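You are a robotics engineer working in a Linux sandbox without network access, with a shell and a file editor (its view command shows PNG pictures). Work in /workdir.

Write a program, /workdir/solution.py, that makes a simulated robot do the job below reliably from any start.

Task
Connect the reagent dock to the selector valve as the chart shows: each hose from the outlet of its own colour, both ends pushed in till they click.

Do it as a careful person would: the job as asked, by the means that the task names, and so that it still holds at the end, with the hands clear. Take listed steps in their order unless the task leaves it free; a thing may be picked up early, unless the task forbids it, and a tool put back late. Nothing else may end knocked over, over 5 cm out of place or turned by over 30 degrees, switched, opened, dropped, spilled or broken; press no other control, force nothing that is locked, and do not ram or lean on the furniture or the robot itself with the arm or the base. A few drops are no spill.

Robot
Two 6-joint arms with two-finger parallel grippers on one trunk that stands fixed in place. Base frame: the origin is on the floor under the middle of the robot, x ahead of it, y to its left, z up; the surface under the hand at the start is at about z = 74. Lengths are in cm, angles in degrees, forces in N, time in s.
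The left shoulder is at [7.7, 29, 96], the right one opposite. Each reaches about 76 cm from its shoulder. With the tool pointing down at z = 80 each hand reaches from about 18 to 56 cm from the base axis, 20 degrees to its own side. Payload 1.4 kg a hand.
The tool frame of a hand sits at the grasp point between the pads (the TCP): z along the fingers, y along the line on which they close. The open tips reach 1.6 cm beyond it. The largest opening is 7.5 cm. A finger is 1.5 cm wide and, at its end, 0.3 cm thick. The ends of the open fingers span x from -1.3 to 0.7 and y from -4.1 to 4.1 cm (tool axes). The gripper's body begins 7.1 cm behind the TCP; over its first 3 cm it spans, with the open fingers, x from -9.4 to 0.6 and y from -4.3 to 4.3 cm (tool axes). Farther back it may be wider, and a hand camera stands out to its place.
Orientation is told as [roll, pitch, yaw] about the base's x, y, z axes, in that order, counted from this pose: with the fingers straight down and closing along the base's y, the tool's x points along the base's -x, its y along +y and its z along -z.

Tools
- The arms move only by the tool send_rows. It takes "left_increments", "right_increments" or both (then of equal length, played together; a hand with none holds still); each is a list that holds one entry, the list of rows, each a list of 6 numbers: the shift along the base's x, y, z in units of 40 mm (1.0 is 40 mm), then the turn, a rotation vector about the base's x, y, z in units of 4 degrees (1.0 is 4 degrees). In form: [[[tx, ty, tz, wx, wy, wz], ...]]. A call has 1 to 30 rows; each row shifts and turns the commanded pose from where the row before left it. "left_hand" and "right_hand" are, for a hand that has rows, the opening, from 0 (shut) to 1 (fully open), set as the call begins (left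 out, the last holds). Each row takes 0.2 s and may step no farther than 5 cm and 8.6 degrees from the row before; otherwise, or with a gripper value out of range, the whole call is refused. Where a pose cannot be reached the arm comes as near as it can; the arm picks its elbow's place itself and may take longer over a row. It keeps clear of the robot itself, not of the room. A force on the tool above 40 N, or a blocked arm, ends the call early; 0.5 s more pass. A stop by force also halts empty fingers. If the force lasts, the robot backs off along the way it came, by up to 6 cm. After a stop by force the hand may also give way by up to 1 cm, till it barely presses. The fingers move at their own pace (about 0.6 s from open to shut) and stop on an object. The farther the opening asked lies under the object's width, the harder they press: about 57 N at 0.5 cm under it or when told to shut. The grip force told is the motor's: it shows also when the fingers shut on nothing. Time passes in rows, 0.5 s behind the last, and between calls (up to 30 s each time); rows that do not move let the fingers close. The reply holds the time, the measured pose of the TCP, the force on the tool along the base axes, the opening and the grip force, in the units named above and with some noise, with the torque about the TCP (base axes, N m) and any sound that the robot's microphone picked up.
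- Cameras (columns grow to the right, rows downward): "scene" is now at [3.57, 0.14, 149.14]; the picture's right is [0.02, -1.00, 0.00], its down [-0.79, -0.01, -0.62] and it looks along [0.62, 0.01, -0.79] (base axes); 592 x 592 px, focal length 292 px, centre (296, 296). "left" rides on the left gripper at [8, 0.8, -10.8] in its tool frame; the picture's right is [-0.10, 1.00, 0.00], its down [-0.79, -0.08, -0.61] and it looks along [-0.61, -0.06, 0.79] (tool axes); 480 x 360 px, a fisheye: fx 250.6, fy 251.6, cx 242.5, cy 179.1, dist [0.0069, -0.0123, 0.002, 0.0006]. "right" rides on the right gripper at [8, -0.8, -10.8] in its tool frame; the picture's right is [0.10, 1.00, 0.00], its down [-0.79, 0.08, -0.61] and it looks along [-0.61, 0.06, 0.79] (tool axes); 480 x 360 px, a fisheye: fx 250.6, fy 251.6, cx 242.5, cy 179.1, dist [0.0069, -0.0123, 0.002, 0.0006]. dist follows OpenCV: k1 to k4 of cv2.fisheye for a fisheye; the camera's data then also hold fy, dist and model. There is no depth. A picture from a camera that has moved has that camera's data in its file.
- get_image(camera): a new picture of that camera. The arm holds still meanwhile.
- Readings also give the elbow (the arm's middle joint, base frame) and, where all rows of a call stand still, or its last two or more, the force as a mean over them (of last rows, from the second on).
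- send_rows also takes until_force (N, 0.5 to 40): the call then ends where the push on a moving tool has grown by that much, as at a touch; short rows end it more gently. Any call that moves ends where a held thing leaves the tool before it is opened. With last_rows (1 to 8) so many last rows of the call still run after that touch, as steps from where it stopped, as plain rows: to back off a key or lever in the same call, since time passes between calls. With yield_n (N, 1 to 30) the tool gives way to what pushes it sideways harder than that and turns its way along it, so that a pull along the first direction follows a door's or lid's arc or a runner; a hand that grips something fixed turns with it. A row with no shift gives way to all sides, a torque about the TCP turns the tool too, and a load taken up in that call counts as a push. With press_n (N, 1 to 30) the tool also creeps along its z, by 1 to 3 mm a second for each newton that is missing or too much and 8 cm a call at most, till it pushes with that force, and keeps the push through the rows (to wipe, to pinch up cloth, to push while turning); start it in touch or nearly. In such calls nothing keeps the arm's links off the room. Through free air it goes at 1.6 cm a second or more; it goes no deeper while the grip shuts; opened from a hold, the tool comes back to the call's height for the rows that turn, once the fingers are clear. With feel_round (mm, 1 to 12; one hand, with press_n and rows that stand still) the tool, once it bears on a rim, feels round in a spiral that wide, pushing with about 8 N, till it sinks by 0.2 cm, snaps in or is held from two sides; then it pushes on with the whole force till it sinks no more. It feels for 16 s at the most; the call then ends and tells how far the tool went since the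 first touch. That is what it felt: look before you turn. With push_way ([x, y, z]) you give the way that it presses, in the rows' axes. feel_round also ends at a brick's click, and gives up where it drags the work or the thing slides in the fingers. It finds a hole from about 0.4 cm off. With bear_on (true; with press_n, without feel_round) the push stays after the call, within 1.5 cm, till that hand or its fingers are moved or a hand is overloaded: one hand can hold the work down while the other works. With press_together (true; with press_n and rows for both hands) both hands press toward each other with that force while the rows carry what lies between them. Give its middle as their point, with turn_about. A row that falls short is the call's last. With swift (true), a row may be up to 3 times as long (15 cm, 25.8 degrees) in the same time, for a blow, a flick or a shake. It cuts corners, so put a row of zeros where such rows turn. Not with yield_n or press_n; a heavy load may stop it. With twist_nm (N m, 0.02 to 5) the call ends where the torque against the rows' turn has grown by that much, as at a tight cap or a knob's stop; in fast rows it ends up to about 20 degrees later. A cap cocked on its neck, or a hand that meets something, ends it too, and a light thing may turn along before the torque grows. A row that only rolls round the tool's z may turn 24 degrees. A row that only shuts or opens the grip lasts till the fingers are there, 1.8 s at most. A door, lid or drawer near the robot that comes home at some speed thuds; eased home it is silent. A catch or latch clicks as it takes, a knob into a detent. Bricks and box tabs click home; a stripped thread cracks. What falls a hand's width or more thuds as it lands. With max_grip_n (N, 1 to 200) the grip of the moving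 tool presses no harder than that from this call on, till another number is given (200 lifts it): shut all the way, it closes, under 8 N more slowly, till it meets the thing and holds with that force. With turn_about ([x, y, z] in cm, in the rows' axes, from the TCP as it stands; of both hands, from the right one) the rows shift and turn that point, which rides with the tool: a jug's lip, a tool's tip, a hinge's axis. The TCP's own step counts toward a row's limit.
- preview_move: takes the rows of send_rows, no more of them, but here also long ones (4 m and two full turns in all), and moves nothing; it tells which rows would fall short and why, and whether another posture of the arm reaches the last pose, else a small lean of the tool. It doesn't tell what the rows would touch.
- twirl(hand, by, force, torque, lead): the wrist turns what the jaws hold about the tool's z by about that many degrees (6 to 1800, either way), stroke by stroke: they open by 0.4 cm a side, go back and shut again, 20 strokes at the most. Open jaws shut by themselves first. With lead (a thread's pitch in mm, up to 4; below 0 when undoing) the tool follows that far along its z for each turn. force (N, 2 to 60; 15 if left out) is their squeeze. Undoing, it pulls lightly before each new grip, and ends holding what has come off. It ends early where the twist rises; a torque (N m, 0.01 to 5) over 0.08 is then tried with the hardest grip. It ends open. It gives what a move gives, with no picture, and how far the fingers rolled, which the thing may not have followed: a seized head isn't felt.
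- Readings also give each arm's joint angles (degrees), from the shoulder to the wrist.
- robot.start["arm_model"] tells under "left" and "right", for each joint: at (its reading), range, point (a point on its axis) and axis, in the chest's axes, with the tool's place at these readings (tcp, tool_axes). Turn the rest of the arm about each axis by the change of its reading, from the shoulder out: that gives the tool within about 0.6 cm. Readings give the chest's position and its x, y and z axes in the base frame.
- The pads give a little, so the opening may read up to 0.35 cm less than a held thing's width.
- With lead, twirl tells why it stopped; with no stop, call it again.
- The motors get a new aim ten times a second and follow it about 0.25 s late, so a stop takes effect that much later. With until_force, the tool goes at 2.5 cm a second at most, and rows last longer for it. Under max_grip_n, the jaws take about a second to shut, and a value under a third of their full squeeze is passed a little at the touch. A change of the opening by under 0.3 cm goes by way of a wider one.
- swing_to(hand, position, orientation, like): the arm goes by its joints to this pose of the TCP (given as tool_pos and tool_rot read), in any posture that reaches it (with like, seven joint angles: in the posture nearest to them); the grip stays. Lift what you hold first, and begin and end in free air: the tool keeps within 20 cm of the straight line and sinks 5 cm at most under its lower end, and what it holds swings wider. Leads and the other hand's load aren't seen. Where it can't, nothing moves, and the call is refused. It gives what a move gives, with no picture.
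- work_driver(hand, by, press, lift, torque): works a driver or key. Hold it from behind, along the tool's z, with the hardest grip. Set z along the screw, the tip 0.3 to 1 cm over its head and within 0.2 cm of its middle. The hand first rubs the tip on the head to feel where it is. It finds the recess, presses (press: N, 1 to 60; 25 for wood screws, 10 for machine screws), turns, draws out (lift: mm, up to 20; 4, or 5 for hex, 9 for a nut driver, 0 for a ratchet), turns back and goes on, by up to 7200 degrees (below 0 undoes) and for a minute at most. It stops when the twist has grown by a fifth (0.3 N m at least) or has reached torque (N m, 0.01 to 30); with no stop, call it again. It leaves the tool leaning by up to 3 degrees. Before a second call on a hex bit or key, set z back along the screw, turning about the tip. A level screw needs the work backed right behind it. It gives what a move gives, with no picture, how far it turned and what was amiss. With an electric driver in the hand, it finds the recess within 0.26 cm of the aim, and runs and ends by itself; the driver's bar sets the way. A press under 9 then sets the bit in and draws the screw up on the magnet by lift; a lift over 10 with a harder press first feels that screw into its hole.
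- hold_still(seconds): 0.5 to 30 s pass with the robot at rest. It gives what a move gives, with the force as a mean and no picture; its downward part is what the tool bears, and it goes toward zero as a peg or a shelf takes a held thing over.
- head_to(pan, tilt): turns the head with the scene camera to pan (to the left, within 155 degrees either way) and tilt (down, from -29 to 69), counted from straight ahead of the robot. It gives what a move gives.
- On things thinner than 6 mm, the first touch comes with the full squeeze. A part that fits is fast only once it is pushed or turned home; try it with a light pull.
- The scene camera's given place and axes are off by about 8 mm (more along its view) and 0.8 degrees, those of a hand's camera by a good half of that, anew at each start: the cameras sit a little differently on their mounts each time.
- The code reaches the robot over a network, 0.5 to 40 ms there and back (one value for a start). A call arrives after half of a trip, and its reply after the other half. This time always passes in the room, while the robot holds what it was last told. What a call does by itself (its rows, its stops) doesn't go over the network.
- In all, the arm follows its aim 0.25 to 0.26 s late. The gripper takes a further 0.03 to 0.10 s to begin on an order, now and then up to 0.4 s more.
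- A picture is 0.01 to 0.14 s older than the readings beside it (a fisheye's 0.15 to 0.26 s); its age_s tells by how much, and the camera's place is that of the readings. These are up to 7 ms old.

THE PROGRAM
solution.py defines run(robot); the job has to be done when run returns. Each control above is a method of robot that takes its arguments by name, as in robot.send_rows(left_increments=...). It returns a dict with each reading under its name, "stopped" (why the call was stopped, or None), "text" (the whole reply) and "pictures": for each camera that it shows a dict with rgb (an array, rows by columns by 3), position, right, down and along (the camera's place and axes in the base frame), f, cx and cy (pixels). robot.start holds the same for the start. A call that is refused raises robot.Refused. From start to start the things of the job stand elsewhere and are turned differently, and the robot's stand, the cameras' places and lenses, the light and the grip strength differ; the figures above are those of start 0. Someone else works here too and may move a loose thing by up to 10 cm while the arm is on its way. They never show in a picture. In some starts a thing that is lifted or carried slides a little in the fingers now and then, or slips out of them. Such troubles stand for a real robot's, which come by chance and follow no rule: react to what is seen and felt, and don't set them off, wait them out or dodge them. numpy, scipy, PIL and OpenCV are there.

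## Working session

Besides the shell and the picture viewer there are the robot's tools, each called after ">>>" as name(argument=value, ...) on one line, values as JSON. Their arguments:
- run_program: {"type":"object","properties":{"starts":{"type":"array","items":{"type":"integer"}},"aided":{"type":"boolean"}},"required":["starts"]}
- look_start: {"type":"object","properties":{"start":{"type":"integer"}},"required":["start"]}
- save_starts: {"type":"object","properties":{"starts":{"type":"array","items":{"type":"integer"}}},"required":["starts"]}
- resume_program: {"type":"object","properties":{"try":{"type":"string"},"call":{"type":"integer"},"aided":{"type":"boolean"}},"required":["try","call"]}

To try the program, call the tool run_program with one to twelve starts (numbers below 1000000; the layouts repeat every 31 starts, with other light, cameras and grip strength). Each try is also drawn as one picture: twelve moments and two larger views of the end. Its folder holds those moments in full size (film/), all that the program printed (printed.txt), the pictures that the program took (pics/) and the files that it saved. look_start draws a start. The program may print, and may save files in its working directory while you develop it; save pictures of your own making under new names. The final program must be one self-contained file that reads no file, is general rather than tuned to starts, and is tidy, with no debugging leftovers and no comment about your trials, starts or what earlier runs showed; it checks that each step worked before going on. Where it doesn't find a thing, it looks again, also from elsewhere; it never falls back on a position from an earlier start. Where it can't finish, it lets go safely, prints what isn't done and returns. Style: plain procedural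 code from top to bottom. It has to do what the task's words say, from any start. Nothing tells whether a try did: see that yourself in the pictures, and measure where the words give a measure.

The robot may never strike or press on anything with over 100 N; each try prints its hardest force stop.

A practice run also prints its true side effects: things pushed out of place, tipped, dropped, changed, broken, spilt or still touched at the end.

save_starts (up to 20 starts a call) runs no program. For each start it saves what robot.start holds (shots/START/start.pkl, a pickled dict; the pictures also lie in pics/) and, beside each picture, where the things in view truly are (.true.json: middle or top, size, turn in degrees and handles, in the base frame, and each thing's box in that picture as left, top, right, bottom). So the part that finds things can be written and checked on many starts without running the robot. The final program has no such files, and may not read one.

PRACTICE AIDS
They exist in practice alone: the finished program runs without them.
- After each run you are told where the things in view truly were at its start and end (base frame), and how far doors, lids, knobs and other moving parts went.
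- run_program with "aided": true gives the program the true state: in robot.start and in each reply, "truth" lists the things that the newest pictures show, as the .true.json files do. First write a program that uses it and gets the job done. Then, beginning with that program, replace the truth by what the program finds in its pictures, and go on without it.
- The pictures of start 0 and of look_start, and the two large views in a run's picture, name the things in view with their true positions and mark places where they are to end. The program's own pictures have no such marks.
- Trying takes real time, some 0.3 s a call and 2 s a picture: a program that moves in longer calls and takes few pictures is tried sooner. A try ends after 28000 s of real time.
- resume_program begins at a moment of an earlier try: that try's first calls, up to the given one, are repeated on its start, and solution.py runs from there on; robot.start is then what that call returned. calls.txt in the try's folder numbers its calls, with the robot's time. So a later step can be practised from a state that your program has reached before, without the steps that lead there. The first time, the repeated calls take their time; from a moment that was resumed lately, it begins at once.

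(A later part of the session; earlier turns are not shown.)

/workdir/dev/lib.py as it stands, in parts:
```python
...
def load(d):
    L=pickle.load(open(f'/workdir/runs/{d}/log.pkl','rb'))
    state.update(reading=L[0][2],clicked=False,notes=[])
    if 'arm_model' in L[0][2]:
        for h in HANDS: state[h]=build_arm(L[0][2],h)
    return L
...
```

```bash
cd /workdir && sed -n 1200,1502p solution.py
```

```text
def sight_port(hand, device, index, yaw, nose):
    """Brings the nose just over a port, looking ever closer. Returns the port and the tilt as the hand has them."""
    ports, tilt = ports_of(device) + device.setdefault("bias", {}).get(hand, 0.0), np.eye(3)
    sweep_to(hand, *plug_pose(ports[index] - 8.0 * level(yaw) + 8.0 * UP, yaw, nose, tilt, GRIP_TILT - 82.0))
    for back, rise, dip in ((5.5, 6.0, 8.0), (6.5, 8.0, 14.0), (4.0, 6.5, 18.0)):
        view = ports[index] - back * level(yaw) + rise * UP
        go(hand, *plug_pose(view, yaw, nose, tilt, GRIP_TILT - 90.0 + dip), rest=3)
        picture = photo(hand)
        seen = locate_ports(picture, device, ports, tilt, 1.0)
        if seen:
            break
    else:
        raise Trouble("the ports of the %s cannot be made out" % device["name"])
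    ports, tilt = seen
    device["bias"][hand] = ports[index] - ports_of(device)[index]
    for back, rise, scope in ((2.5, 3.5, 0.35), (0.7, 1.7, 0.15)):
        settle(hand, *plug_pose(ports[index] - back * level(yaw) + rise * UP, yaw, nose, tilt), 0.15 * back + 0.1)
        eye, picture = picture["position"], photo(hand)
        ports = carried_over(ports, tilt, picture["position"] - eye)
        seen = locate_ports(picture, device, ports, tilt, scope)
        ports, tilt = seen or (ports, tilt)
    return carried_over(ports[index], tilt, ports[index] - nose_place(hand, nose)), tilt


def feel_for_hole(hand, port, yaw, nose, tilt, reach):
    """Slides the nose forward over the place of a port under a light push. Returns the port once it has dropped in."""
    ahead, side = level(yaw), level(yaw + 90.0)
    start = port - reach * ahead
    q, lead, top = posture(hand), np.zeros(2), -np.inf
    for step, along in enumerate(np.minimum(np.r_[0.0, np.arange(0.0, 2.0 * reach + 0.6, 0.2)], 2.0 * reach + 0.1)):
        place = start + (along + lead[0]) * ahead + lead[1] * side - 0.1 * UP
        wanted, _ = inverse(hand, *plug_pose(place, yaw, nose, tilt), q)
        aim, push = with_lead(hand, q, [wanted])[0], push_lead(hand, wanted, -4.0 * UP, nose)
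        play({hand: [aim + push] if step else [aim + 0.3 * push, aim + 0.65 * push, aim + push]}, 1)
        q, off = wanted, nose_place(hand, nose) - start
        lead = np.clip(lead + 0.6 * np.array([along - off @ ahead, -off @ side]), [-0.3, -0.8], [1.5, 0.8])
        # The harder the soft arm pushes, the lower it reads, though the nose stays where it is.
        height = off[2] + (state["reading"][hand + "_force"][2] - 7.0) / 45.0
        top = max(top, height)
        if height < top - 0.26 or along - off @ ahead > 1.0:
            return start + [off[0], off[1], top]
        if off @ ahead > 2.0 * reach - 0.15:
            break
    return None


def find_hole(hand, device, index, yaw, nose):
    """Sets the nose into a port. Returns where the port is, by how much the camera missed it, and its tilt."""
    across = np.array([level(yaw), level(yaw + 90.0)])
    for reach, offsets in ((0.75, (0.0, 0.27, -0.27)), (1.25, (0.0, -0.5, 0.5, -0.25, 0.25, -0.8, 0.8))):
        port, tilt = sight_port(hand, device, index, yaw, nose)
        for offset in offsets:
            if not holds(hand):
                raise Trouble("the coupling has slipped out")
            guess = port + (state[hand]["port_miss"] + [0.0, offset]) @ across
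            raised = nose_place(hand, nose) * [1, 1, 0] + (port[2] + 0.9) * UP
            go(hand, *plug_pose(raised, yaw, nose, tilt), step=1.0, rest=0)
            settle(hand, *plug_pose(guess - reach * level(yaw) + 0.5 * UP, yaw, nose, tilt), 0.3)
            hole = feel_for_hole(hand, guess, yaw, nose, tilt, reach)
            if hole is not None:
                return hole, across @ (hole - port), tilt
        go(hand, *plug_pose(nose_place(hand, nose) + 3.0 * UP, yaw, nose, tilt), step=1.5)
    raise Trouble("the coupling did not find its port in the %s" % device["name"])


def brush_port(hand, hole, yaw, nose, tilt, heading):
    """Lifts the coupling off a hose that got under its shoulder, comes down elsewhere and sweeps across the port."""
    way, start = 1.9 * level(yaw + heading), hole - 0.75 * level(yaw)
    for place, step in ((hole + 5.0 * UP, 1.0), (hole + 5.0 * UP - way, 1.0), (hole + 0.25 * UP - way, 0.8),
                        (hole + 0.2 * UP + way, 0.8), (start + 0.2 * UP, 0.6)):
        go(hand, *plug_pose(place, yaw, nose, tilt), step=step, free=False)


def push_home(hand, yaw, nose, tilt, forces):
    """Pushes the coupling down its port and takes the push off again. Returns whether it clicked under the push."""
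    place, axes = plug_pose(nose_place(hand, nose), yaw, nose, tilt)
    q, _ = inverse(hand, place, axes, posture(hand))
    push = push_lead(hand, q, -11.0 * UP, nose)
    push *= min(1.0, 6.5 / np.linalg.norm(forward(hand, q + push)[0] - place))
    try:
        play({hand: [q + part * push for part in (0.75, 1.0)]})
    except Trouble:
        play({hand: [q + 0.5 * push]})
    for force in forces:
        # Leading the joints on keeps the push upright. A click that took more than the first push is pushed after.
        clicked, aim = state["clicked"], state[hand]["aim"]
        aims = [aim + part * push for part in np.linspace(0.1, 0.6, 6)]
        take_reply(state["robot"].send_rows(**{hand + "_increments": [rows_through(hand, aims) + [[0.0] * 6] * 2]},
                                            press_n=force, push_way=[0.0, 0.0, -1.0]))
        state[hand]["aim"] = aims[-1]
        slid = np.linalg.norm((tool_pose(hand)[0] - place)[:2]) > 1.5
        if state["reading"]["stopped"] or slid or clicked or (state["clicked"] and force < 20.0):
            break
    clicked = state["clicked"]
    for _ in range(3):
        if state["reading"]["stopped"]:
            break
        # A stop at a touch takes the whole push off: the commanded pose comes to lie where the tool is.
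        take_reply(state["robot"].send_rows(**{hand + "_increments": [[[0.0, 0.0, -0.1, 0.0, 0.0, 0.0]] * 10]},
                                            until_force=0.5))
    state[hand]["aim"] = posture(hand)
    return clicked


def let_go(hand):
    """Opens the fingers and backs them away from a plugged coupling."""
    play({hand: []}, 3, **{hand + "_hand": 0.36})
    place, axes = tool_pose(hand)
    go(hand, place - 6.0 * axes[:, 2] + UP, axes, step=2.0, rest=0)


def plug(coupling, grip, name):
    """Takes a coupling from the table and pushes it into its port till it clicks."""
    hand, colour, device = grip["hand"], coupling["colour"], state["devices"][name]
    index, yaw = device["port"][colour], plug_yaw(hand, name, colour)
    seen = take(coupling, grip)
    place, axes = tool_pose(hand)
    along = np.array([np.cos(np.radians(GRIP_TILT)), 0.0, np.sin(np.radians(GRIP_TILT))])
    nose = axes.T @ (seen["middle"] + (BODY / 2 + NOSE) * level(seen["heading"]) - place)
    nose[1] = np.clip(nose[1], -0.12, 0.12)
    if not 0.25 < (nose - FINGERTIP) @ along - NOSE < 1.5 or gap(hand) < 1.135 - 0.015 * len(coupling.get("tried", [])):
        raise Trouble("the %s coupling sits badly in the fingers" % colour)
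    toward = unit((ports_of(device)[index] - place) * [0, 1, 0])
    lifted = place + (CLEAR - place[2]) * UP + 2.0 * toward
    go(hand, place + 3.0 * UP, axes, step=1.5, rest=0)
    go(hand, lifted, axes, rest=0)
    if tool_pose(hand)[0][2] < CLEAR - 4.0:
        lay_down(hand, grip, seen, axes.T @ (seen["middle"] - place))
        raise Trouble("the %s hose is caught" % colour)
    arm, state["clicked"] = state[hand], False
    hole, miss, tilt = find_hole(hand, device, index, yaw, nose)
    for heading in (180.0, 100.0, -100.0, 180.0, None):
        if push_home(hand, yaw, nose, tilt, (17.0,) if heading else (17.0, 23.0)):
            break
        if state["clicked"]:
            # It clicked only as the push was taken off, so it is pushed once more to sit fully home.
            push_home(hand, yaw, nose, tilt, (17.0,))
            break
        if not heading:
            raise Trouble("the %s coupling does not click into the %s" % (colour, name))
        if nose_place(hand, nose)[2] < hole[2] - 0.2:
            brush_port(hand, hole, yaw, nose, tilt, heading)
            if feel_for_hole(hand, hole, yaw, nose, tilt, 0.75) is not None:
                continue
        go(hand, *plug_pose(nose_place(hand, nose) + 3.0 * UP, yaw, nose, tilt), step=1.5)
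        hole, miss, tilt = find_hole(hand, device, index, yaw, nose)
    arm["plugged"] += 1
    arm["port_miss"] += (np.clip(miss, -0.7, 0.7) - arm["port_miss"]) / (arm["plugged"] + 0.3)
    state["open"][colour].remove(name)
    let_go(hand)


def recover(hand, coupling, name, picture):
    """After a failed step: lays down what the hand still holds, and opens it."""
    place, axes = tool_pose(hand)
    grip = dict(hand=hand, tilt=GRIP_TILT, flip=False, lean=0.0, cost=0.0)
    if holds(hand) and place[2] > TABLE + 4.0:
        spot = next((spot for spot in good_spots(coupling, name, picture) if grip_cost(spot, grip) < np.inf), coupling)
        down, down_axes, _ = grip_pose(spot, grip)
        try:
            go(hand, place + max(CLEAR - place[2], 0.0) * UP, axes, rest=0)
            sweep_to(hand, down + (CLEAR - down[2]) * UP, down_axes)
            lay_down(hand, grip, spot, down_axes.T @ (spot["middle"] - down))
        except Trouble as trouble:
            print("While laying a coupling down:", trouble)
    play({hand: [posture(hand)]}, 3, **{hand + "_hand": 0.4})


# ---------------------------------------------------------------- the job

def get_ready():
    """Learns where the hands' cameras really sit, and takes both hands aside."""
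    for hand in HANDS:
        state[hand] = build_arm(state["robot"].start, hand)
    unknown = list(HANDS)
    for pitch in (-65.0, -50.0, -35.0):
        play({hand: line_to(hand, np.array([42.0, 22.0 * SIDE[hand], 110.0]), tool_axes(0, pitch, 0), posture(hand))
              for hand in HANDS}, 4, left_hand=0.0, right_hand=0.0)
        backgrounds = {hand: photo(hand) for hand in unknown}
        play({hand: [] for hand in HANDS}, 6, left_hand=1.0, right_hand=1.0)
        for hand, background in backgrounds.items():
            moved = camera_shift(hand, background)
            if moved is not None:
                state[hand]["camera_shift"] = moved
                unknown.remove(hand)
        if not unknown:
            break
    play({hand: line_to(hand, PARK[hand], tool_axes(0, PARK_PITCH, 0), posture(hand)) for hand in HANDS}, 2,
         left_hand=0.45, right_hand=0.45)


def survey():
    """Finds the dock, the valve and each colour's two ports."""
    for pan, tilt in ((0, 52), (8, 44), (-8, 58), (16, 50), (-16, 50)):
        take_reply(state["robot"].head_to(pan=pan, tilt=tilt))
        picture = photo("scene")
        dock, valve = find_device(picture, "dock"), find_device(picture, "valve")
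        if dock and valve:
            dock["port"], valve["port"] = outlet_colours(picture, dock), read_chart(picture, dock)
            if dock["port"] and valve["port"]:
                state.update(devices=dict(dock=dock, valve=valve), head=(pan, tilt))
                return
    raise Trouble("the dock, the valve or the chart could not be made out")


def follow_devices(picture):
    """Notes where a device stands now if it has clearly moved."""
    for name, device in state["devices"].items():
        found = find_device(picture, name)
        if found and found["score"] > 0.75 * device["score"] and np.abs(ports_of(found) - ports_of(device)).max() > 0.9:
            state["devices"][name] = dict(found, port=device["port"], score=device["score"])


def views():
    """Pictures of the table: from the head, then with the head turned, then from each hand."""
    picture = photo("scene")
    follow_devices(picture)
    yield picture
    pan, tilt = state["head"]
    for aside in (15, -15):
        take_reply(state["robot"].head_to(pan=pan + aside, tilt=tilt + 5))
        picture = photo("scene")
        take_reply(state["robot"].head_to(pan=pan, tilt=tilt))
        yield picture
    for hand, device in zip(HANDS, state["devices"].values()):
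        over = device["middle"] + (device["width"] / 2 + 8.0) * SIDE[hand] * level(device["facing"] + 90.0)
        sweep_to(hand, over + [-6.0, 0.0, 18.0], tool_axes(0, 10.0, 0), rest=3)
        picture = photo(hand)
        park(hand)
        yield picture


def do_step(picture, coupling, name, grip):
    """Plugs a coupling in, or else puts it where it can be taken. False if neither can be tried."""
    options = [(grip["cost"] + 2.0 * len(coupling.get("tried", [])), plug, grip, name)] if grip else []
    if not options or options[0][0] > 4.5:
        moving = plan_shift(coupling, name, picture)
        options += [(4.5 + moving[0]["cost"] / 2.0, shift, *moving)] if moving else []
    if not options:
        return False
    _, action, grip, *details = min(options, key=lambda option: option[0])
    state["tries"][coupling["colour"]] += 1
    state["notes"].append(dict(colour=coupling["colour"], middle=coupling["middle"],
                               tried=coupling.get("tried", []) + [grip]))
    try:
        action(coupling, grip, *details)
    except Trouble as trouble:
        print("Trying again:", trouble)
        recover(grip["hand"], coupling, name, picture)
    park(grip["hand"])
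    return True


def connect_one():
    """Looks at the table and does the next step. False if it sees nothing that it could do."""
    for picture in views():
        for step in next_steps(picture):
            if do_step(picture, step["coupling"], step["name"], step["grip"]):
                return True
    return False


def withdraw():
    """Opens both hands and takes them aside."""
    for hand in HANDS:
        try:
            play({hand: [posture(hand)]}, 3, **{hand + "_hand": min(gap(hand) / 7.5 + 0.25, 1.0)})
            park(hand)
        except (Trouble, state["robot"].Refused) as trouble:
            print("The %s hand could not be taken aside: %s" % (hand, trouble))


def connect_all():
    """Goes on till every hose is connected or nothing more can be done."""
    mishaps = 0
    while any(state["open"].values()) and mishaps < 3:
        try:
            if not connect_one():
                return
        except (Trouble, state["robot"].Refused) as trouble:
            print("Starting anew:", trouble)
            mishaps += 1
            withdraw()


def run(robot):
    state.update(robot=robot, reading=robot.start, clicked=False, popped=False, notes=[],
                 tries=dict.fromkeys(COLOURS, 0), open={colour: list(DEVICES) for colour in COLOURS})
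    try:
        get_ready()
        survey()
        state["crossings"] = [pair for hand in HANDS for pair in crossings(develop(robot.start["pictures"][hand]))]
        free_trapped_hose()
        connect_all()
    except (Trouble, robot.Refused) as trouble:
        print("Giving up:", trouble)
        withdraw()
    for colour, names in state["open"].items():
        for name in names:
            print("Not done: the %s hose is not in the %s." % (colour, name))
    if state["popped"]:
        print("Not done: a coupling was heard to pop out of its port again.")
```

```bash
cd /workdir && cat dev/mk.sh dev/parts/dbg.py dev/ed.py dev/pk.py dev/sc.py dev/x7.py; grep -n "# DBG" dev/parts/*.py | cut -c1-220; ls runs | tail -40
```

```text
#!/bin/bash
# dev build; extra python lines as arguments
cd /workdir; cat dev/parts/[0-9]*.py dev/parts/dbg.py > solution.py; for l in "$@"; do echo "$l" >> solution.py; done; python3 -m py_compile solution.py && echo built

import pickle as _pk, time as _tm, os as _os
LOG = []
REPLAY = None
_T0 = _tm.time()
def dbg(*a):
    with open('dbg.txt', 'a') as f:
        with np.printoptions(precision=2, suppress=True, linewidth=250):
            print('%4d %5.0f %6.1f' % (len(LOG)-1, _tm.time()-_T0, state.get('reading', {}).get('t', 0)), *[round(float(x),2) if isinstance(x,(float,np.floating)) else x for x in a], file=f)
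class Spy:
    def __init__(s, robot):
        s.r = robot; s.Refused = robot.Refused; s.old = []
        if REPLAY: s.old = _pk.load(open('/workdir/%s/log.pkl' % REPLAY[0], 'rb'))[:REPLAY[1]+1]
        s.start = s.old[0][2] if s.old else robot.start
        LOG.append(('start', {}, s.start)); s.truth = s.start.get('truth', [])
    def __getattr__(s, name):
        def call(**kw):
            if len(LOG) < len(s.old):
                n, kw, r = s.old[len(LOG)]
                assert n == name, (n, name, len(LOG))
            else:
                r = getattr(s.r, name)(**kw)
            LOG.append((name, kw, r)); s.truth = r.get('truth', [])
            return r
        return call
def truth(name, near):
    ts = sorted([t for t in state['robot'].truth if t['name']==name], key=lambda t: np.linalg.norm(np.array(t['centre'])-near))
    return (ts[0]['centre'], ts[0]['yaw'], ts[0]['tilt']) if ts else None
def dump(): _pk.dump(LOG, open('log.pkl', 'wb'))
def extra(): return [l for l in state['reading']['text'].split('\n') if not l.startswith(('left_','right_','left j','right j','chest','head','t:'))]
import re
def sub(f,a,b):
    s=open(f).read(); assert s.count(a)==1,(f,a,s.count(a)); open(f,'w').write(s.replace(a,b))
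def repl(f,name,new):
    s=open(f).read(); m=re.search(r'^def %s\(.*?(?=^\n\n(?:def |# -)|\Z)'%name,s,re.S|re.M); assert m,name
    open(f,'w').write(s[:m.start()]+new.lstrip('\n')+s[m.end():])
A,S,P,C=['/workdir/dev/parts/%s.py'%n for n in ('10_arm','20_see','30_plan','40_act')]
# pk.py cols scale run:call ...   montage of logged pictures
import sys,pickle,cv2,numpy as np
cols,sc=int(sys.argv[1]),float(sys.argv[2]); ims=[]; C={}
for a in sys.argv[3:]:
    if ':' in a: d,a=a.split(':')
    if d not in C: C={d:pickle.load(open(f'/workdir/runs/{d}/log.pkl','rb'))}
    i=int(a)
    while C[d][i][0]!='get_image': i-=1
    n,k,r=C[d][i]; im=r['pictures'][k['camera']]['rgb'][...,::-1]
    if k['camera']=='scene': im=cv2.resize(im[215:455,116:436],(480,360),interpolation=cv2.INTER_CUBIC)
    im=cv2.resize((255*(im/255.)**.7).astype(np.uint8),None,fx=sc,fy=sc,interpolation=cv2.INTER_CUBIC)
    cv2.putText(im,f'{d[4:]} {i} {k["camera"]}',(4,14),0,.5,(0,255,255),1); ims.append(im)
while len(ims)%cols: ims.append(0*ims[0])
cv2.imwrite('/workdir/v/a.png',np.vstack([np.hstack(ims[i:i+cols]) for i in range(0,len(ims),cols)]))
# sc.py RUN first count cols : montage of a run's scene pictures
import cv2,glob,numpy as np,sys
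fs=sorted(glob.glob('/workdir/runs/%s/pics/*_scene.png'%sys.argv[1]),key=lambda f:int(f.split('/')[-1].split('_')[0]))
print([f.split('/')[-1].split('_')[0] for f in fs])
a,n,c=map(int,sys.argv[2:5]); ims=[]
for f in fs[a:][:n]:
    im=cv2.imread(f)[215:400,90:370]
    im=np.clip(im*(150/np.median(im)),0,255).astype(np.uint8)
    im=cv2.resize(im,None,fx=2,fy=2,interpolation=cv2.INTER_CUBIC)
    cv2.putText(im,f.split('/')[-1],(5,20),0,0.6,(0,120,255),2); ims.append(im)
while len(ims)%c: ims.append(0*ims[0])
cv2.imwrite('/workdir/v/a.png',np.vstack([np.hstack(ims[i:i+c]) for i in range(0,len(ims),c)]))
_c=connect_one
def connect_one():
    return len(LOG)<REPLAY[1]+STOP and _c()
dev/parts/10_arm.py:268:        dbg('    down', above, held_up, astray, state['reading'][hand + '_force'])  # DBG
dev/parts/10_arm.py:287:            dbg('TROUBLE park', trouble)  # DBG
dev/parts/10_arm.py:295:        dbg('  swing refused')  # DBG
dev/parts/20_see.py:246:    state.pop('fit', 0)  # DBG
dev/parts/20_see.py:255:            state['fit'] = (score, each, pose, outline(pose)[0], agree)  # DBG
dev/parts/20_see.py:335:    state['fit'] = (0, agree.mean(), pose, outline(pose)[0], agree)  # DBG
dev/parts/20_see.py:402:    dbg('  tips miss', miss)  # DBG
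dev/parts/40_act.py:19:            dbg('  look', fitted and (fitted['middle'], round(fitted['heading'])), 'agree', state['fit'][1], 'true', truth(coupling['colour'] + ' coupling', middle))  # DBG
dev/parts/40_act.py:90:        dbg('  rooms', rooms)  # DBG
dev/parts/40_act.py:105:        dbg('  off', height, along, across, bool(there))  # DBG
dev/parts/40_act.py:118:    dbg('  gap', gap(hand))  # DBG
dev/parts/40_act.py:136:    dbg('  over', tool_pose(hand)[0] - place, state['reading'][hand + '_force']); photo(hand)  # DBG
dev/parts/40_act.py:138:    dbg('  at', tool_pose(hand)[0] - place, state['reading'][hand + '_force'], truth(coupling['colour'] + ' coupling', place)); photo(hand)  # DBG
dev/parts/40_act.py:140:    dbg('  gap', gap(hand), tool_pose(hand)[0] - place)  # DBG
dev/parts/40_act.py:185:    dbg('  cartridge', ports[0], seen and seen[0][0])  # DBG
dev/parts/40_act.py:199:        dbg('    hop', tool_pose(hand)[0] - place, (place - ports[0]) @ left, state['reading'][hand + '_force'])  # DBG
dev/parts/40_act.py:202:            dbg('    deep', tool_pose(hand)[0] - place)  # DBG
dev/parts/40_act.py:205:    dbg('  gap', gap(hand)); photo(hand)  # DBG
dev/parts/40_act.py:222:        dbg('    swing', force, rise, swing, moved, state['reading'][hand + '_force'], gap(hand), [(t['centre'], t['yaw'], t['tilt']) for t in state['robot'].truth if 'dock' in t['name']])  # DBG
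dev/parts/40_act.py:246:    dbg('    set down', tool_pose(hand)[0] - start, state['reading'][hand + '_force'], gap(hand), [(t['centre'], t['yaw'], t['tilt']) for t in state['robot'].truth if 'dock' in t['name']])  # DBG
dev/parts/40_act.py:255:    dbg('UNDER', trapped and runs_under_dock(trapped))  # DBG
dev/parts/40_act.py:265:            dbg('TROUBLE', trouble)  # DBG
dev/parts/40_act.py:297:        dbg('  wide', seen and (seen[0][index], turn_vector(seen[1])), state.get('fit', [0, 0])[:2])  # DBG
dev/parts/40_act.py:309:        dbg('  near', seen and (seen[0][index], turn_vector(seen[1])), state.get('fit', [0, 0])[:2], 'nose', nose_place(hand, nose), 'true', truth(state['colour'] + ' coupling', ports[index]))  # 
dev/parts/40_act.py:329:        dbg('    feel', along, np.array([off @ ahead - reach, off @ side, off[2]]), truth(state['colour'] + ' coupling', port), lead, height)  # DBG
dev/parts/40_act.py:362:        dbg('    brush', heading, nose_place(hand, nose) - hole, state['reading'][hand + '_force']); photo(hand)  # DBG
dev/parts/40_act.py:374:        dbg('    lead blocked')  # DBG
dev/parts/40_act.py:383:        dbg('    push', nose_place(hand, nose), state['reading'][hand + '_force'], truth(state['colour'] + ' coupling', place), extra())  # DBG
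dev/parts/40_act.py:395:    dbg('    ease', nose_place(hand, nose), state['reading'][hand + '_force'], truth(state['colour'] + ' coupling', place))  # DBG
dev/parts/40_act.py:415:    dbg('  held', axes.T @ (seen['middle'] - place), 'ahead', (seen['middle'] - place) @ level(seen['heading']), 'below', (place - seen['middle'])[2], 'nose', nose, 'gap', gap(hand))  # DBG
dev/parts/40_act.py:432:            dbg('    late click')  # DBG
dev/parts/40_act.py:437:        dbg('    no click, depth', hole[2] - nose_place(hand, nose)[2])  # DBG
dev/parts/40_act.py:446:    dbg('  plugged', miss, arm['port_miss'])  # DBG
dev/parts/40_act.py:481:            dbg('camera shift', hand, moved)  # DBG
dev/parts/40_act.py:499:            dbg('survey', dock, valve)  # DBG
dev/parts/40_act.py:510:        dbg('  follow', name, found and (found['middle'] - device['middle'], found['facing'] - device['facing'], round(found['score'] / device['score'], 2)))  # DBG
dev/parts/40_act.py:540:    state['colour'] = coupling['colour']  # DBG
dev/parts/40_act.py:542:        dbg('STEP', coupling['colour'], name, coupling['middle'], coupling['heading'], None, 'true', truth(coupling['colour'] + ' coupling', coupling['middle']))  # DBG
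dev/parts/40_act.py:545:    dbg('STEP', coupling['colour'], name, coupling['middle'], coupling['heading'], grip, action.__name__, (details[0]['middle'], details[0]['heading']) if action is shift else '', 'true', truth(co
dev/parts/40_act.py:553:        dbg('TROUBLE', trouble)  # DBG
dev/parts/40_act.py:556:    dump()  # DBG
dev/parts/40_act.py:588:            dbg('TROUBLE anew', trouble)  # DBG
dev/parts/40_act.py:594:    robot = Spy(robot)  # DBG
dev/parts/40_act.py:597:    try:  # DBG
dev/parts/40_act.py:598:        work()  # DBG
dev/parts/40_act.py:599:    finally:  # DBG
dev/parts/40_act.py:600:        dbg('END', state['open'], state['tries']); dump()  # DBG
dev/parts/40_act.py:603:def work():  # DBG
dev/parts/40_act.py:604:    robot = state['robot']  # DBG
dev/parts/40_act.py:609:        dbg('CROSS', state['crossings'])  # DBG
dev/parts/40_act.py:614:        dbg('GIVE UP', trouble)  # DBG
dev/parts/40_act.py:616:    photo('scene')  # DBG
049_start95
049_start96
049_start98
050_start102
051_start102
051_start108
051_start110
051_start111
051_start112
051_start113
051_start116
051_start118
051_start121
051_start122
051_start37
051_start43
052_start105
052_start109
052_start114
052_start115
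052_start117
052_start119
052_start120
052_start123
052_start148
052_start150
052_start37
052_start97
053_start219375
053_start247404
053_start390062
053_start439264
053_start511919
053_start606610
053_start628442
053_start751383
053_start778361
053_start791778
053_start834617
053_start865838
```

```bash
cd /workdir && cat runs/053_start628442/printed.txt; ls runs/053_start628442 runs/053_start628442/pics | head -150 | tr '\n' ' '; wc -l runs/053_start628442/calls.txt
```

```text
Trying again: the fingers do not get down round the blue coupling
Trying again: the orange coupling sits badly in the fingers
Trying again: the orange coupling does not lie as it seemed to
Not done: the orange hose is not in the dock.
runs/053_start628442: calls.txt film film.png pics printed.txt solution.py  runs/053_start628442/pics: 000_left.json 000_left.png 000_right.json 000_right.png 000_scene.json 000_scene.png 002_left.json 002_left.png 003_right.json 003_right.png 006_left.json 006_left.png 007_right.json 007_right.png 010_scene.json 010_scene.png 011_scene.json 011_scene.png 012_scene.json 012_scene.png 016_left.json 016_left.png 019_left.json 019_left.png 025_left.json 025_left.png 028_left.json 028_left.png 041_scene.json 041_scene.png 045_right.json 045_right.png 048_right.json 048_right.png 054_right.json 054_right.png 057_right.json 057_right.png 063_right.json 063_right.png 067_right.json 067_right.png 070_right.json 070_right.png 092_scene.json 092_scene.png 096_left.json 096_left.png 099_left.json 099_left.png 105_left.json 105_left.png 107_left.json 107_left.png 113_left.json 113_left.png 116_left.json 116_left.png 119_left.json 119_left.png 141_scene.json 141_scene.png 144_left.json 144_left.png 149_left.json 149_left.png 154_left.json 154_left.png 157_left.json 157_left.png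 162_left.json 162_left.png 166_left.json 166_left.png 168_left.json 168_left.png 187_scene.json 187_scene.png 190_right.json 190_right.png 195_right.json 195_right.png 199_right.json 199_right.png 201_right.json 201_right.png 212_scene.json 212_scene.png 215_right.json 215_right.png 218_right.json 218_right.png 224_right.json 224_right.png 226_right.json 226_right.png 231_right.json 231_right.png 233_right.json 233_right.png 236_right.json 236_right.png 285_right.json 285_right.png 288_right.json 288_right.png 292_right.json 292_right.png 309_scene.json 309_scene.png 312_left.json 312_left.png 316_left.json 316_left.png 321_left.json 321_left.png 328_scene.json 328_scene.png 331_left.json 331_left.png 334_left.json 334_left.png 339_left.json 339_left.png 341_left.json 341_left.png 354_scene.json 354_scene.png 357_left.json 357_left.png 360_left.json 360_left.png 366_left.json 366_left.png 368_left.json 368_left.png 374_left.json 374_left.png 376_left.json 376_left.png 379_left.json 640 runs/053_start628442/calls.txt
```

```bash
cd /workdir && python3 dev/sc.py 053_start628442 1 16 4; python3 -c "print(628442%31, 102%31)"
```

```text
['000', '010', '011', '012', '041', '092', '141', '187', '212', '309', '328', '354', '462', '506', '526', '568', '611', '652', '654', '657', '672', '674', '677']
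10 9
```

View /workdir/v/a.png

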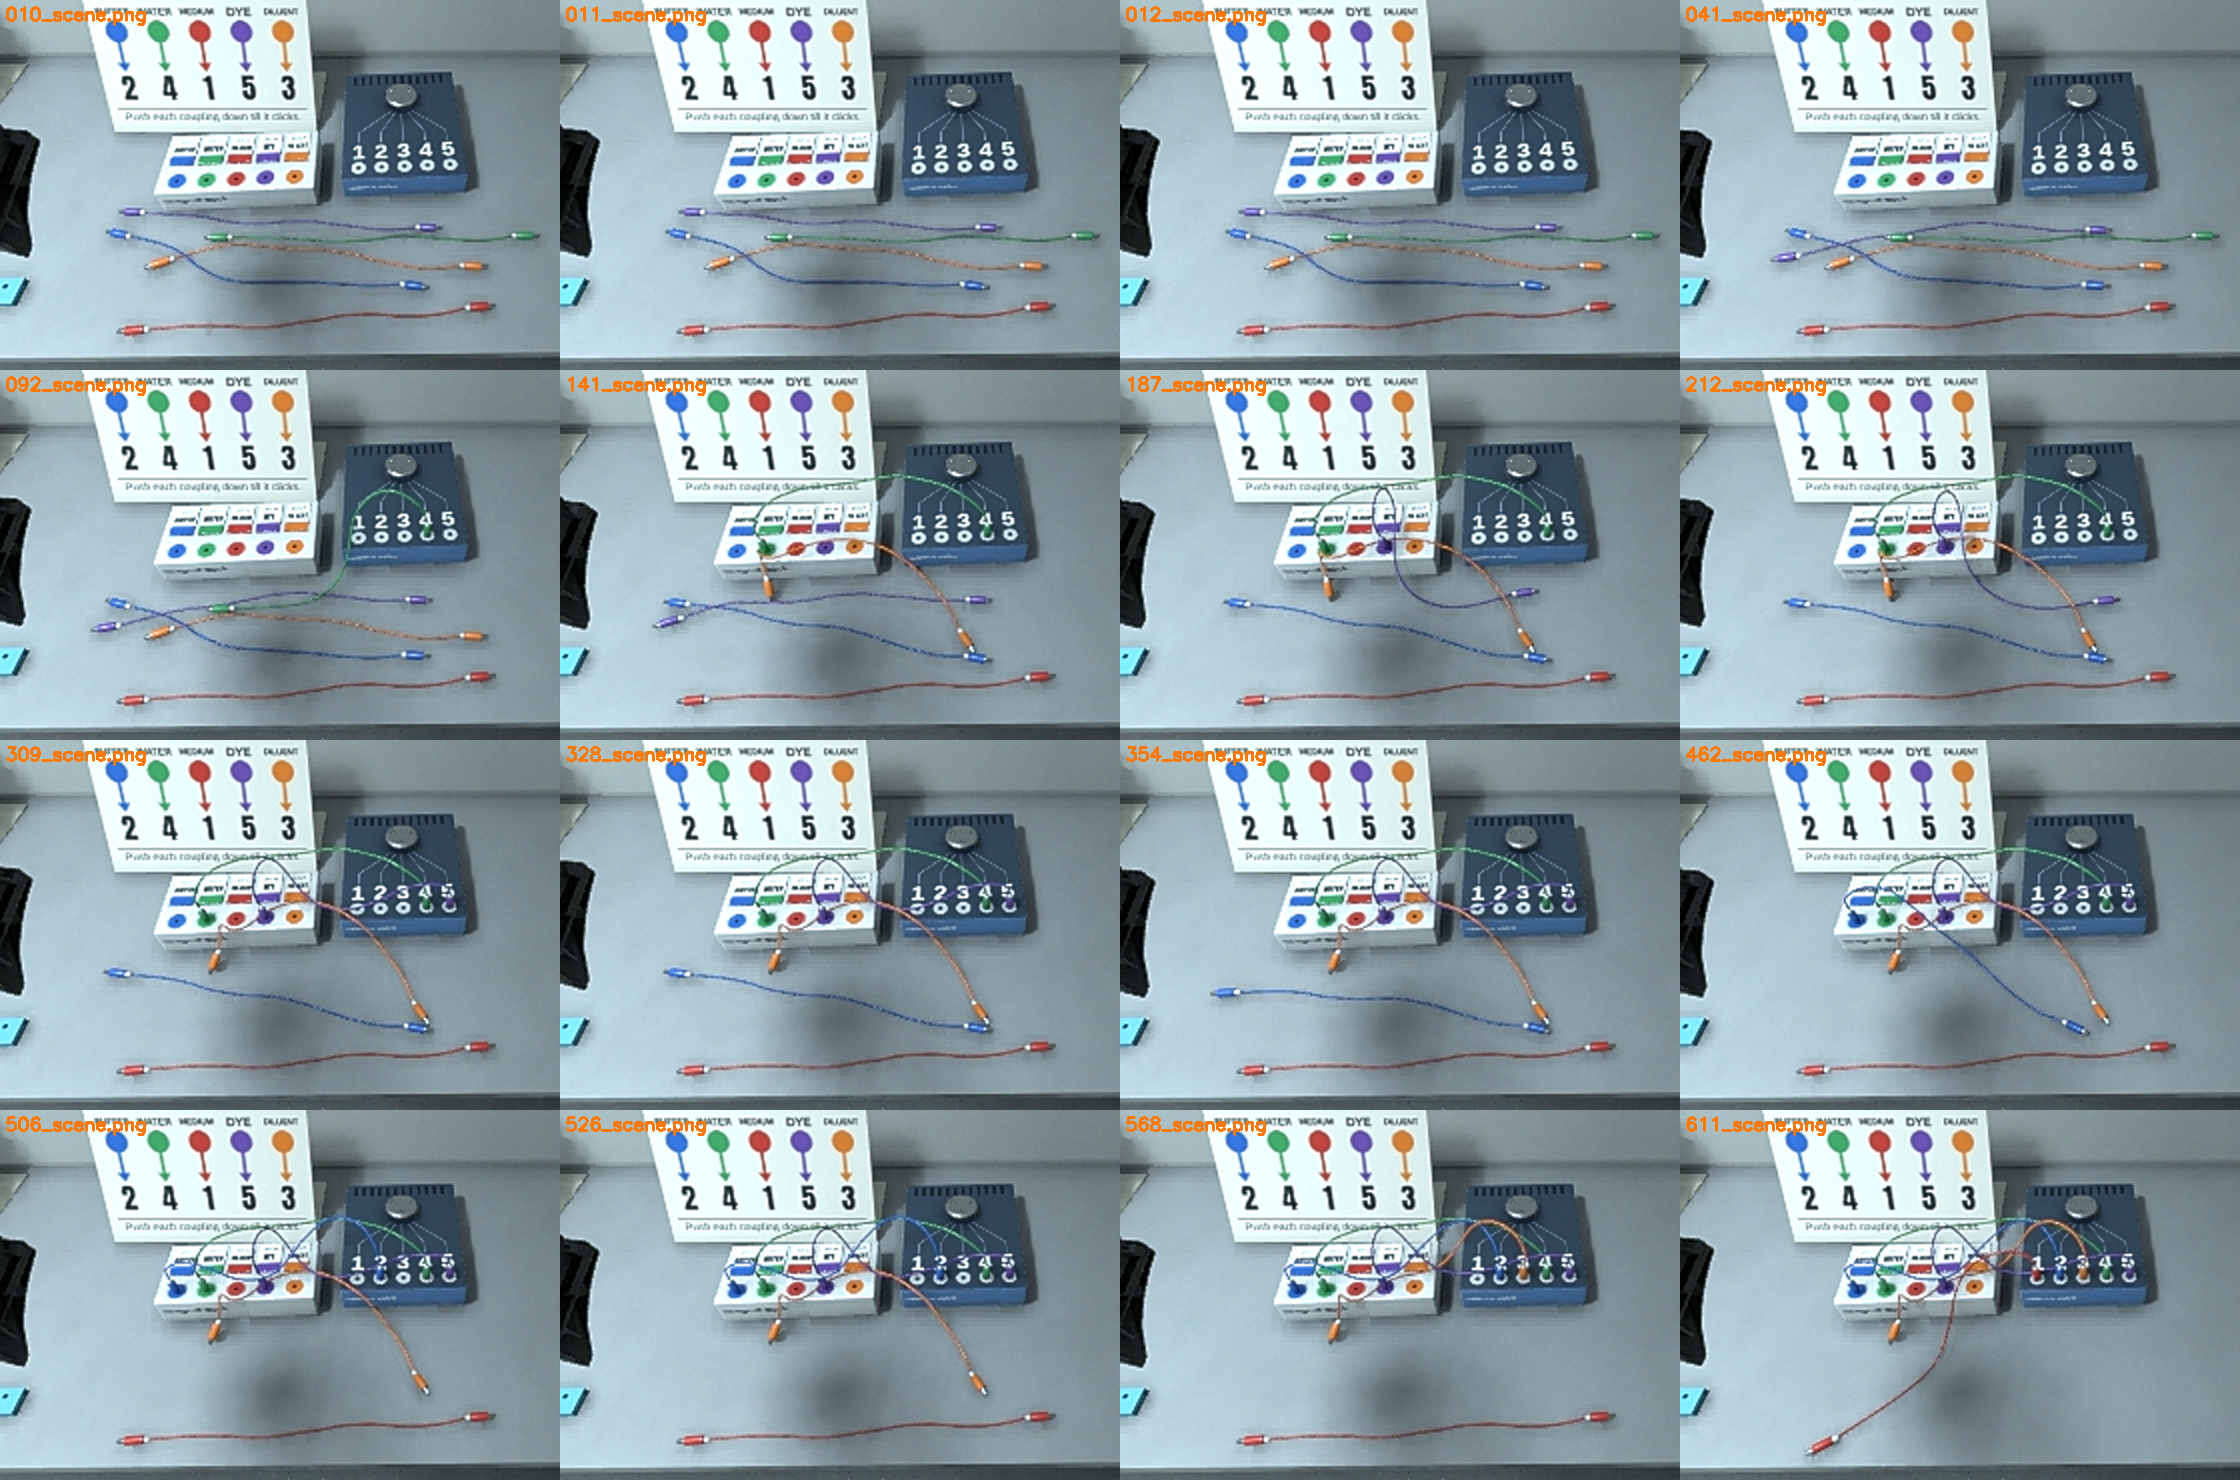

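```bash
cd /workdir && cat > dev/t40.py <<'E'
import pickle,cv2,numpy as np
ims=[]
def add(im,t):
    im=cv2.resize((255*(im[110:330,110:400]/255.)**.7).astype(np.uint8),None,fx=1.5,fy=1.5,interpolation=cv2.INTER_CUBIC)
    cv2.putText(im,t,(4,14),0,.5,(0,255,255),1); ims.append(im)
for n in ('099','105','107','113'): add(cv2.imread('runs/053_start628442/pics/%s_left.png'%n),'628442 '+n)
for a in '046_start86:221 046_start37:93 046_start43:236 046_start55:240 049_start102:156 049_start103:101 049_start104:263'.split():
    d,i=a.split(':'); i=int(i); L=pickle.load(open(f'runs/{d}/log.pkl','rb'))
    while L[i][0]!='get_image': i-=1
    add(L[i][2]['pictures'][L[i][1]['camera']]['rgb'][...,::-1],a)
while len(ims)%4: ims.append(0*ims[0])
cv2.imwrite('v/a.png',np.vstack([np.hstack(ims[i:i+4]) for i in range(0,len(ims),4)]))
E
python3 dev/t40.py; for a in 046_start86:221 046_start37:93 046_start43:236 046_start55:240 049_start102:156 049_start103:101 049_start104:263; do d=${a%:*}; n=${a#*:}; echo $a; awk -v n=$n '$1<=n && /STEP/ {l=$0} END{print substr(l,1,230)}' runs/$d/dbg.txt; awk -v n=$n '$1>=n-1 && $1<=n+4 && /off|gap|held/' runs/$d/dbg.txt | cut -c1-150; done
```

```text
046_start86:221
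 208   498  276.8 STEP blue valve [36.6 -3.5 74.7] -77.34 {'hand': 'right', 'tilt': 27.0, 'flip': False, 'lean': 0.0, 'cost': np.float64(0.6495978692483959)} plug  true ([36.7, -2.1, 74.7], 0.0, 88)
 221   528  296.0   off -0.22 0.17 0.24 True
 223   541  298.0   gap 1.19
 223   541  298.0   held [0.23 0.16 1.14] ahead 0.7 below 0.91 nose [ 2.63 -0.03  2.35] gap 1.19
046_start37:93
  76   209  102.3 STEP green dock [34.75 26.5  74.7 ] 92.06 {'hand': 'left', 'tilt': 27.0, 'flip': False, 'lean': 0.0, 'cost': np.float64(0.0)} plug  true ([36.4, 26.3, 74.6], -175.0, 90)
  93   260  135.1   off 0.44 0.11 0.16 True
  95   273  137.1   gap 1.2
  95   273  137.1   held [-0.2  -0.03  1.35] ahead 0.45 below 1.29 nose [ 2.19 -0.01  2.6 ] gap 1.2
046_start43:236
 224   554  303.3 STEP orange dock [40.5 28.5 74.7] 80.86 {'hand': 'left', 'tilt': 27.0, 'flip': False, 'lean': 0.0, 'cost': np.float64(0.0)} plug  true ([39.3, 27.1, 74.7], -5.0, 90)
 236   577  320.5   off -0.09 0.21 0.17 True
 238   584  323.0   gap 1.17
 238   584  323.0   held [0.   0.15 0.97] ahead 0.45 below 0.87 nose [2.41 0.12 2.2 ] gap 1.17
046_start55:240
 226   548  289.7 STEP blue valve [36.7 -2.  74.7] -85.02 {'hand': 'right', 'tilt': 27.0, 'flip': False, 'lean': 8.0, 'cost': np.float64(1.675598855309964)} plug  true ([36.7, -1.1, 74.7], -5.0, 89)
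 240   579  309.0   off -0.04 0.23 0.06 True
 242   589  311.0   gap 1.19
 242   589  311.0   held [0.3  0.03 1.19] ahead 0.81 below 0.92 nose [ 2.7  -0.1   2.43] gap 1.19
049_start102:156
 143   303  196.6 STEP green dock [38.55 35.   74.7 ] 86.94 {'hand': 'left', 'tilt': 27.0, 'flip': False, 'lean': 0.0, 'cost': np.float64(0.0)} plug  true ([38.6, 35.2, 74.6], 1.0, 90)
 156   322  215.2   off 0.24 0.24 0.01 True
 158   328  217.2   gap 1.22
 158   328  217.2   held [-0.27 -0.17  1.21] ahead 0.32 below 1.21 nose [ 2.12 -0.12  2.47] gap 1.22
049_start103:101
  89   174  117.7 STEP green dock [44.6  31.25 74.7 ] 89.61 {'hand': 'left', 'tilt': 27.0, 'flip': False, 'lean': 0.0, 'cost': np.float64(0.0)} plug  true ([44.4, 30.3, 74.7], 0.0, 90)
 101   195  136.2   off 0.38 0.01 0.04 True
 103   202  138.1   gap 1.18
 103   202  138.1   held [-0.05  0.16  1.51] ahead 0.66 below 1.36 nose [2.35 0.12 2.75] gap 1.18
049_start104:263
 252   521  340.8 STEP blue valve [ 32.95 -14.5   74.7 ] -87.8 {'hand': 'right', 'tilt': 27.0, 'flip': False, 'lean': 0.0, 'cost': np.float64(0.0)} plug  true ([32.0, -15.3, 74.6], 0.0, 90)
 263   535  356.3   off 0.23 0.28 0.04 True
 265   540  358.4   gap 1.23
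 265   540  358.4   held [-0.21  0.08  1.03] ahead 0.3 below 1.01 nose [2.18 0.02 2.29] gap 1.23
```

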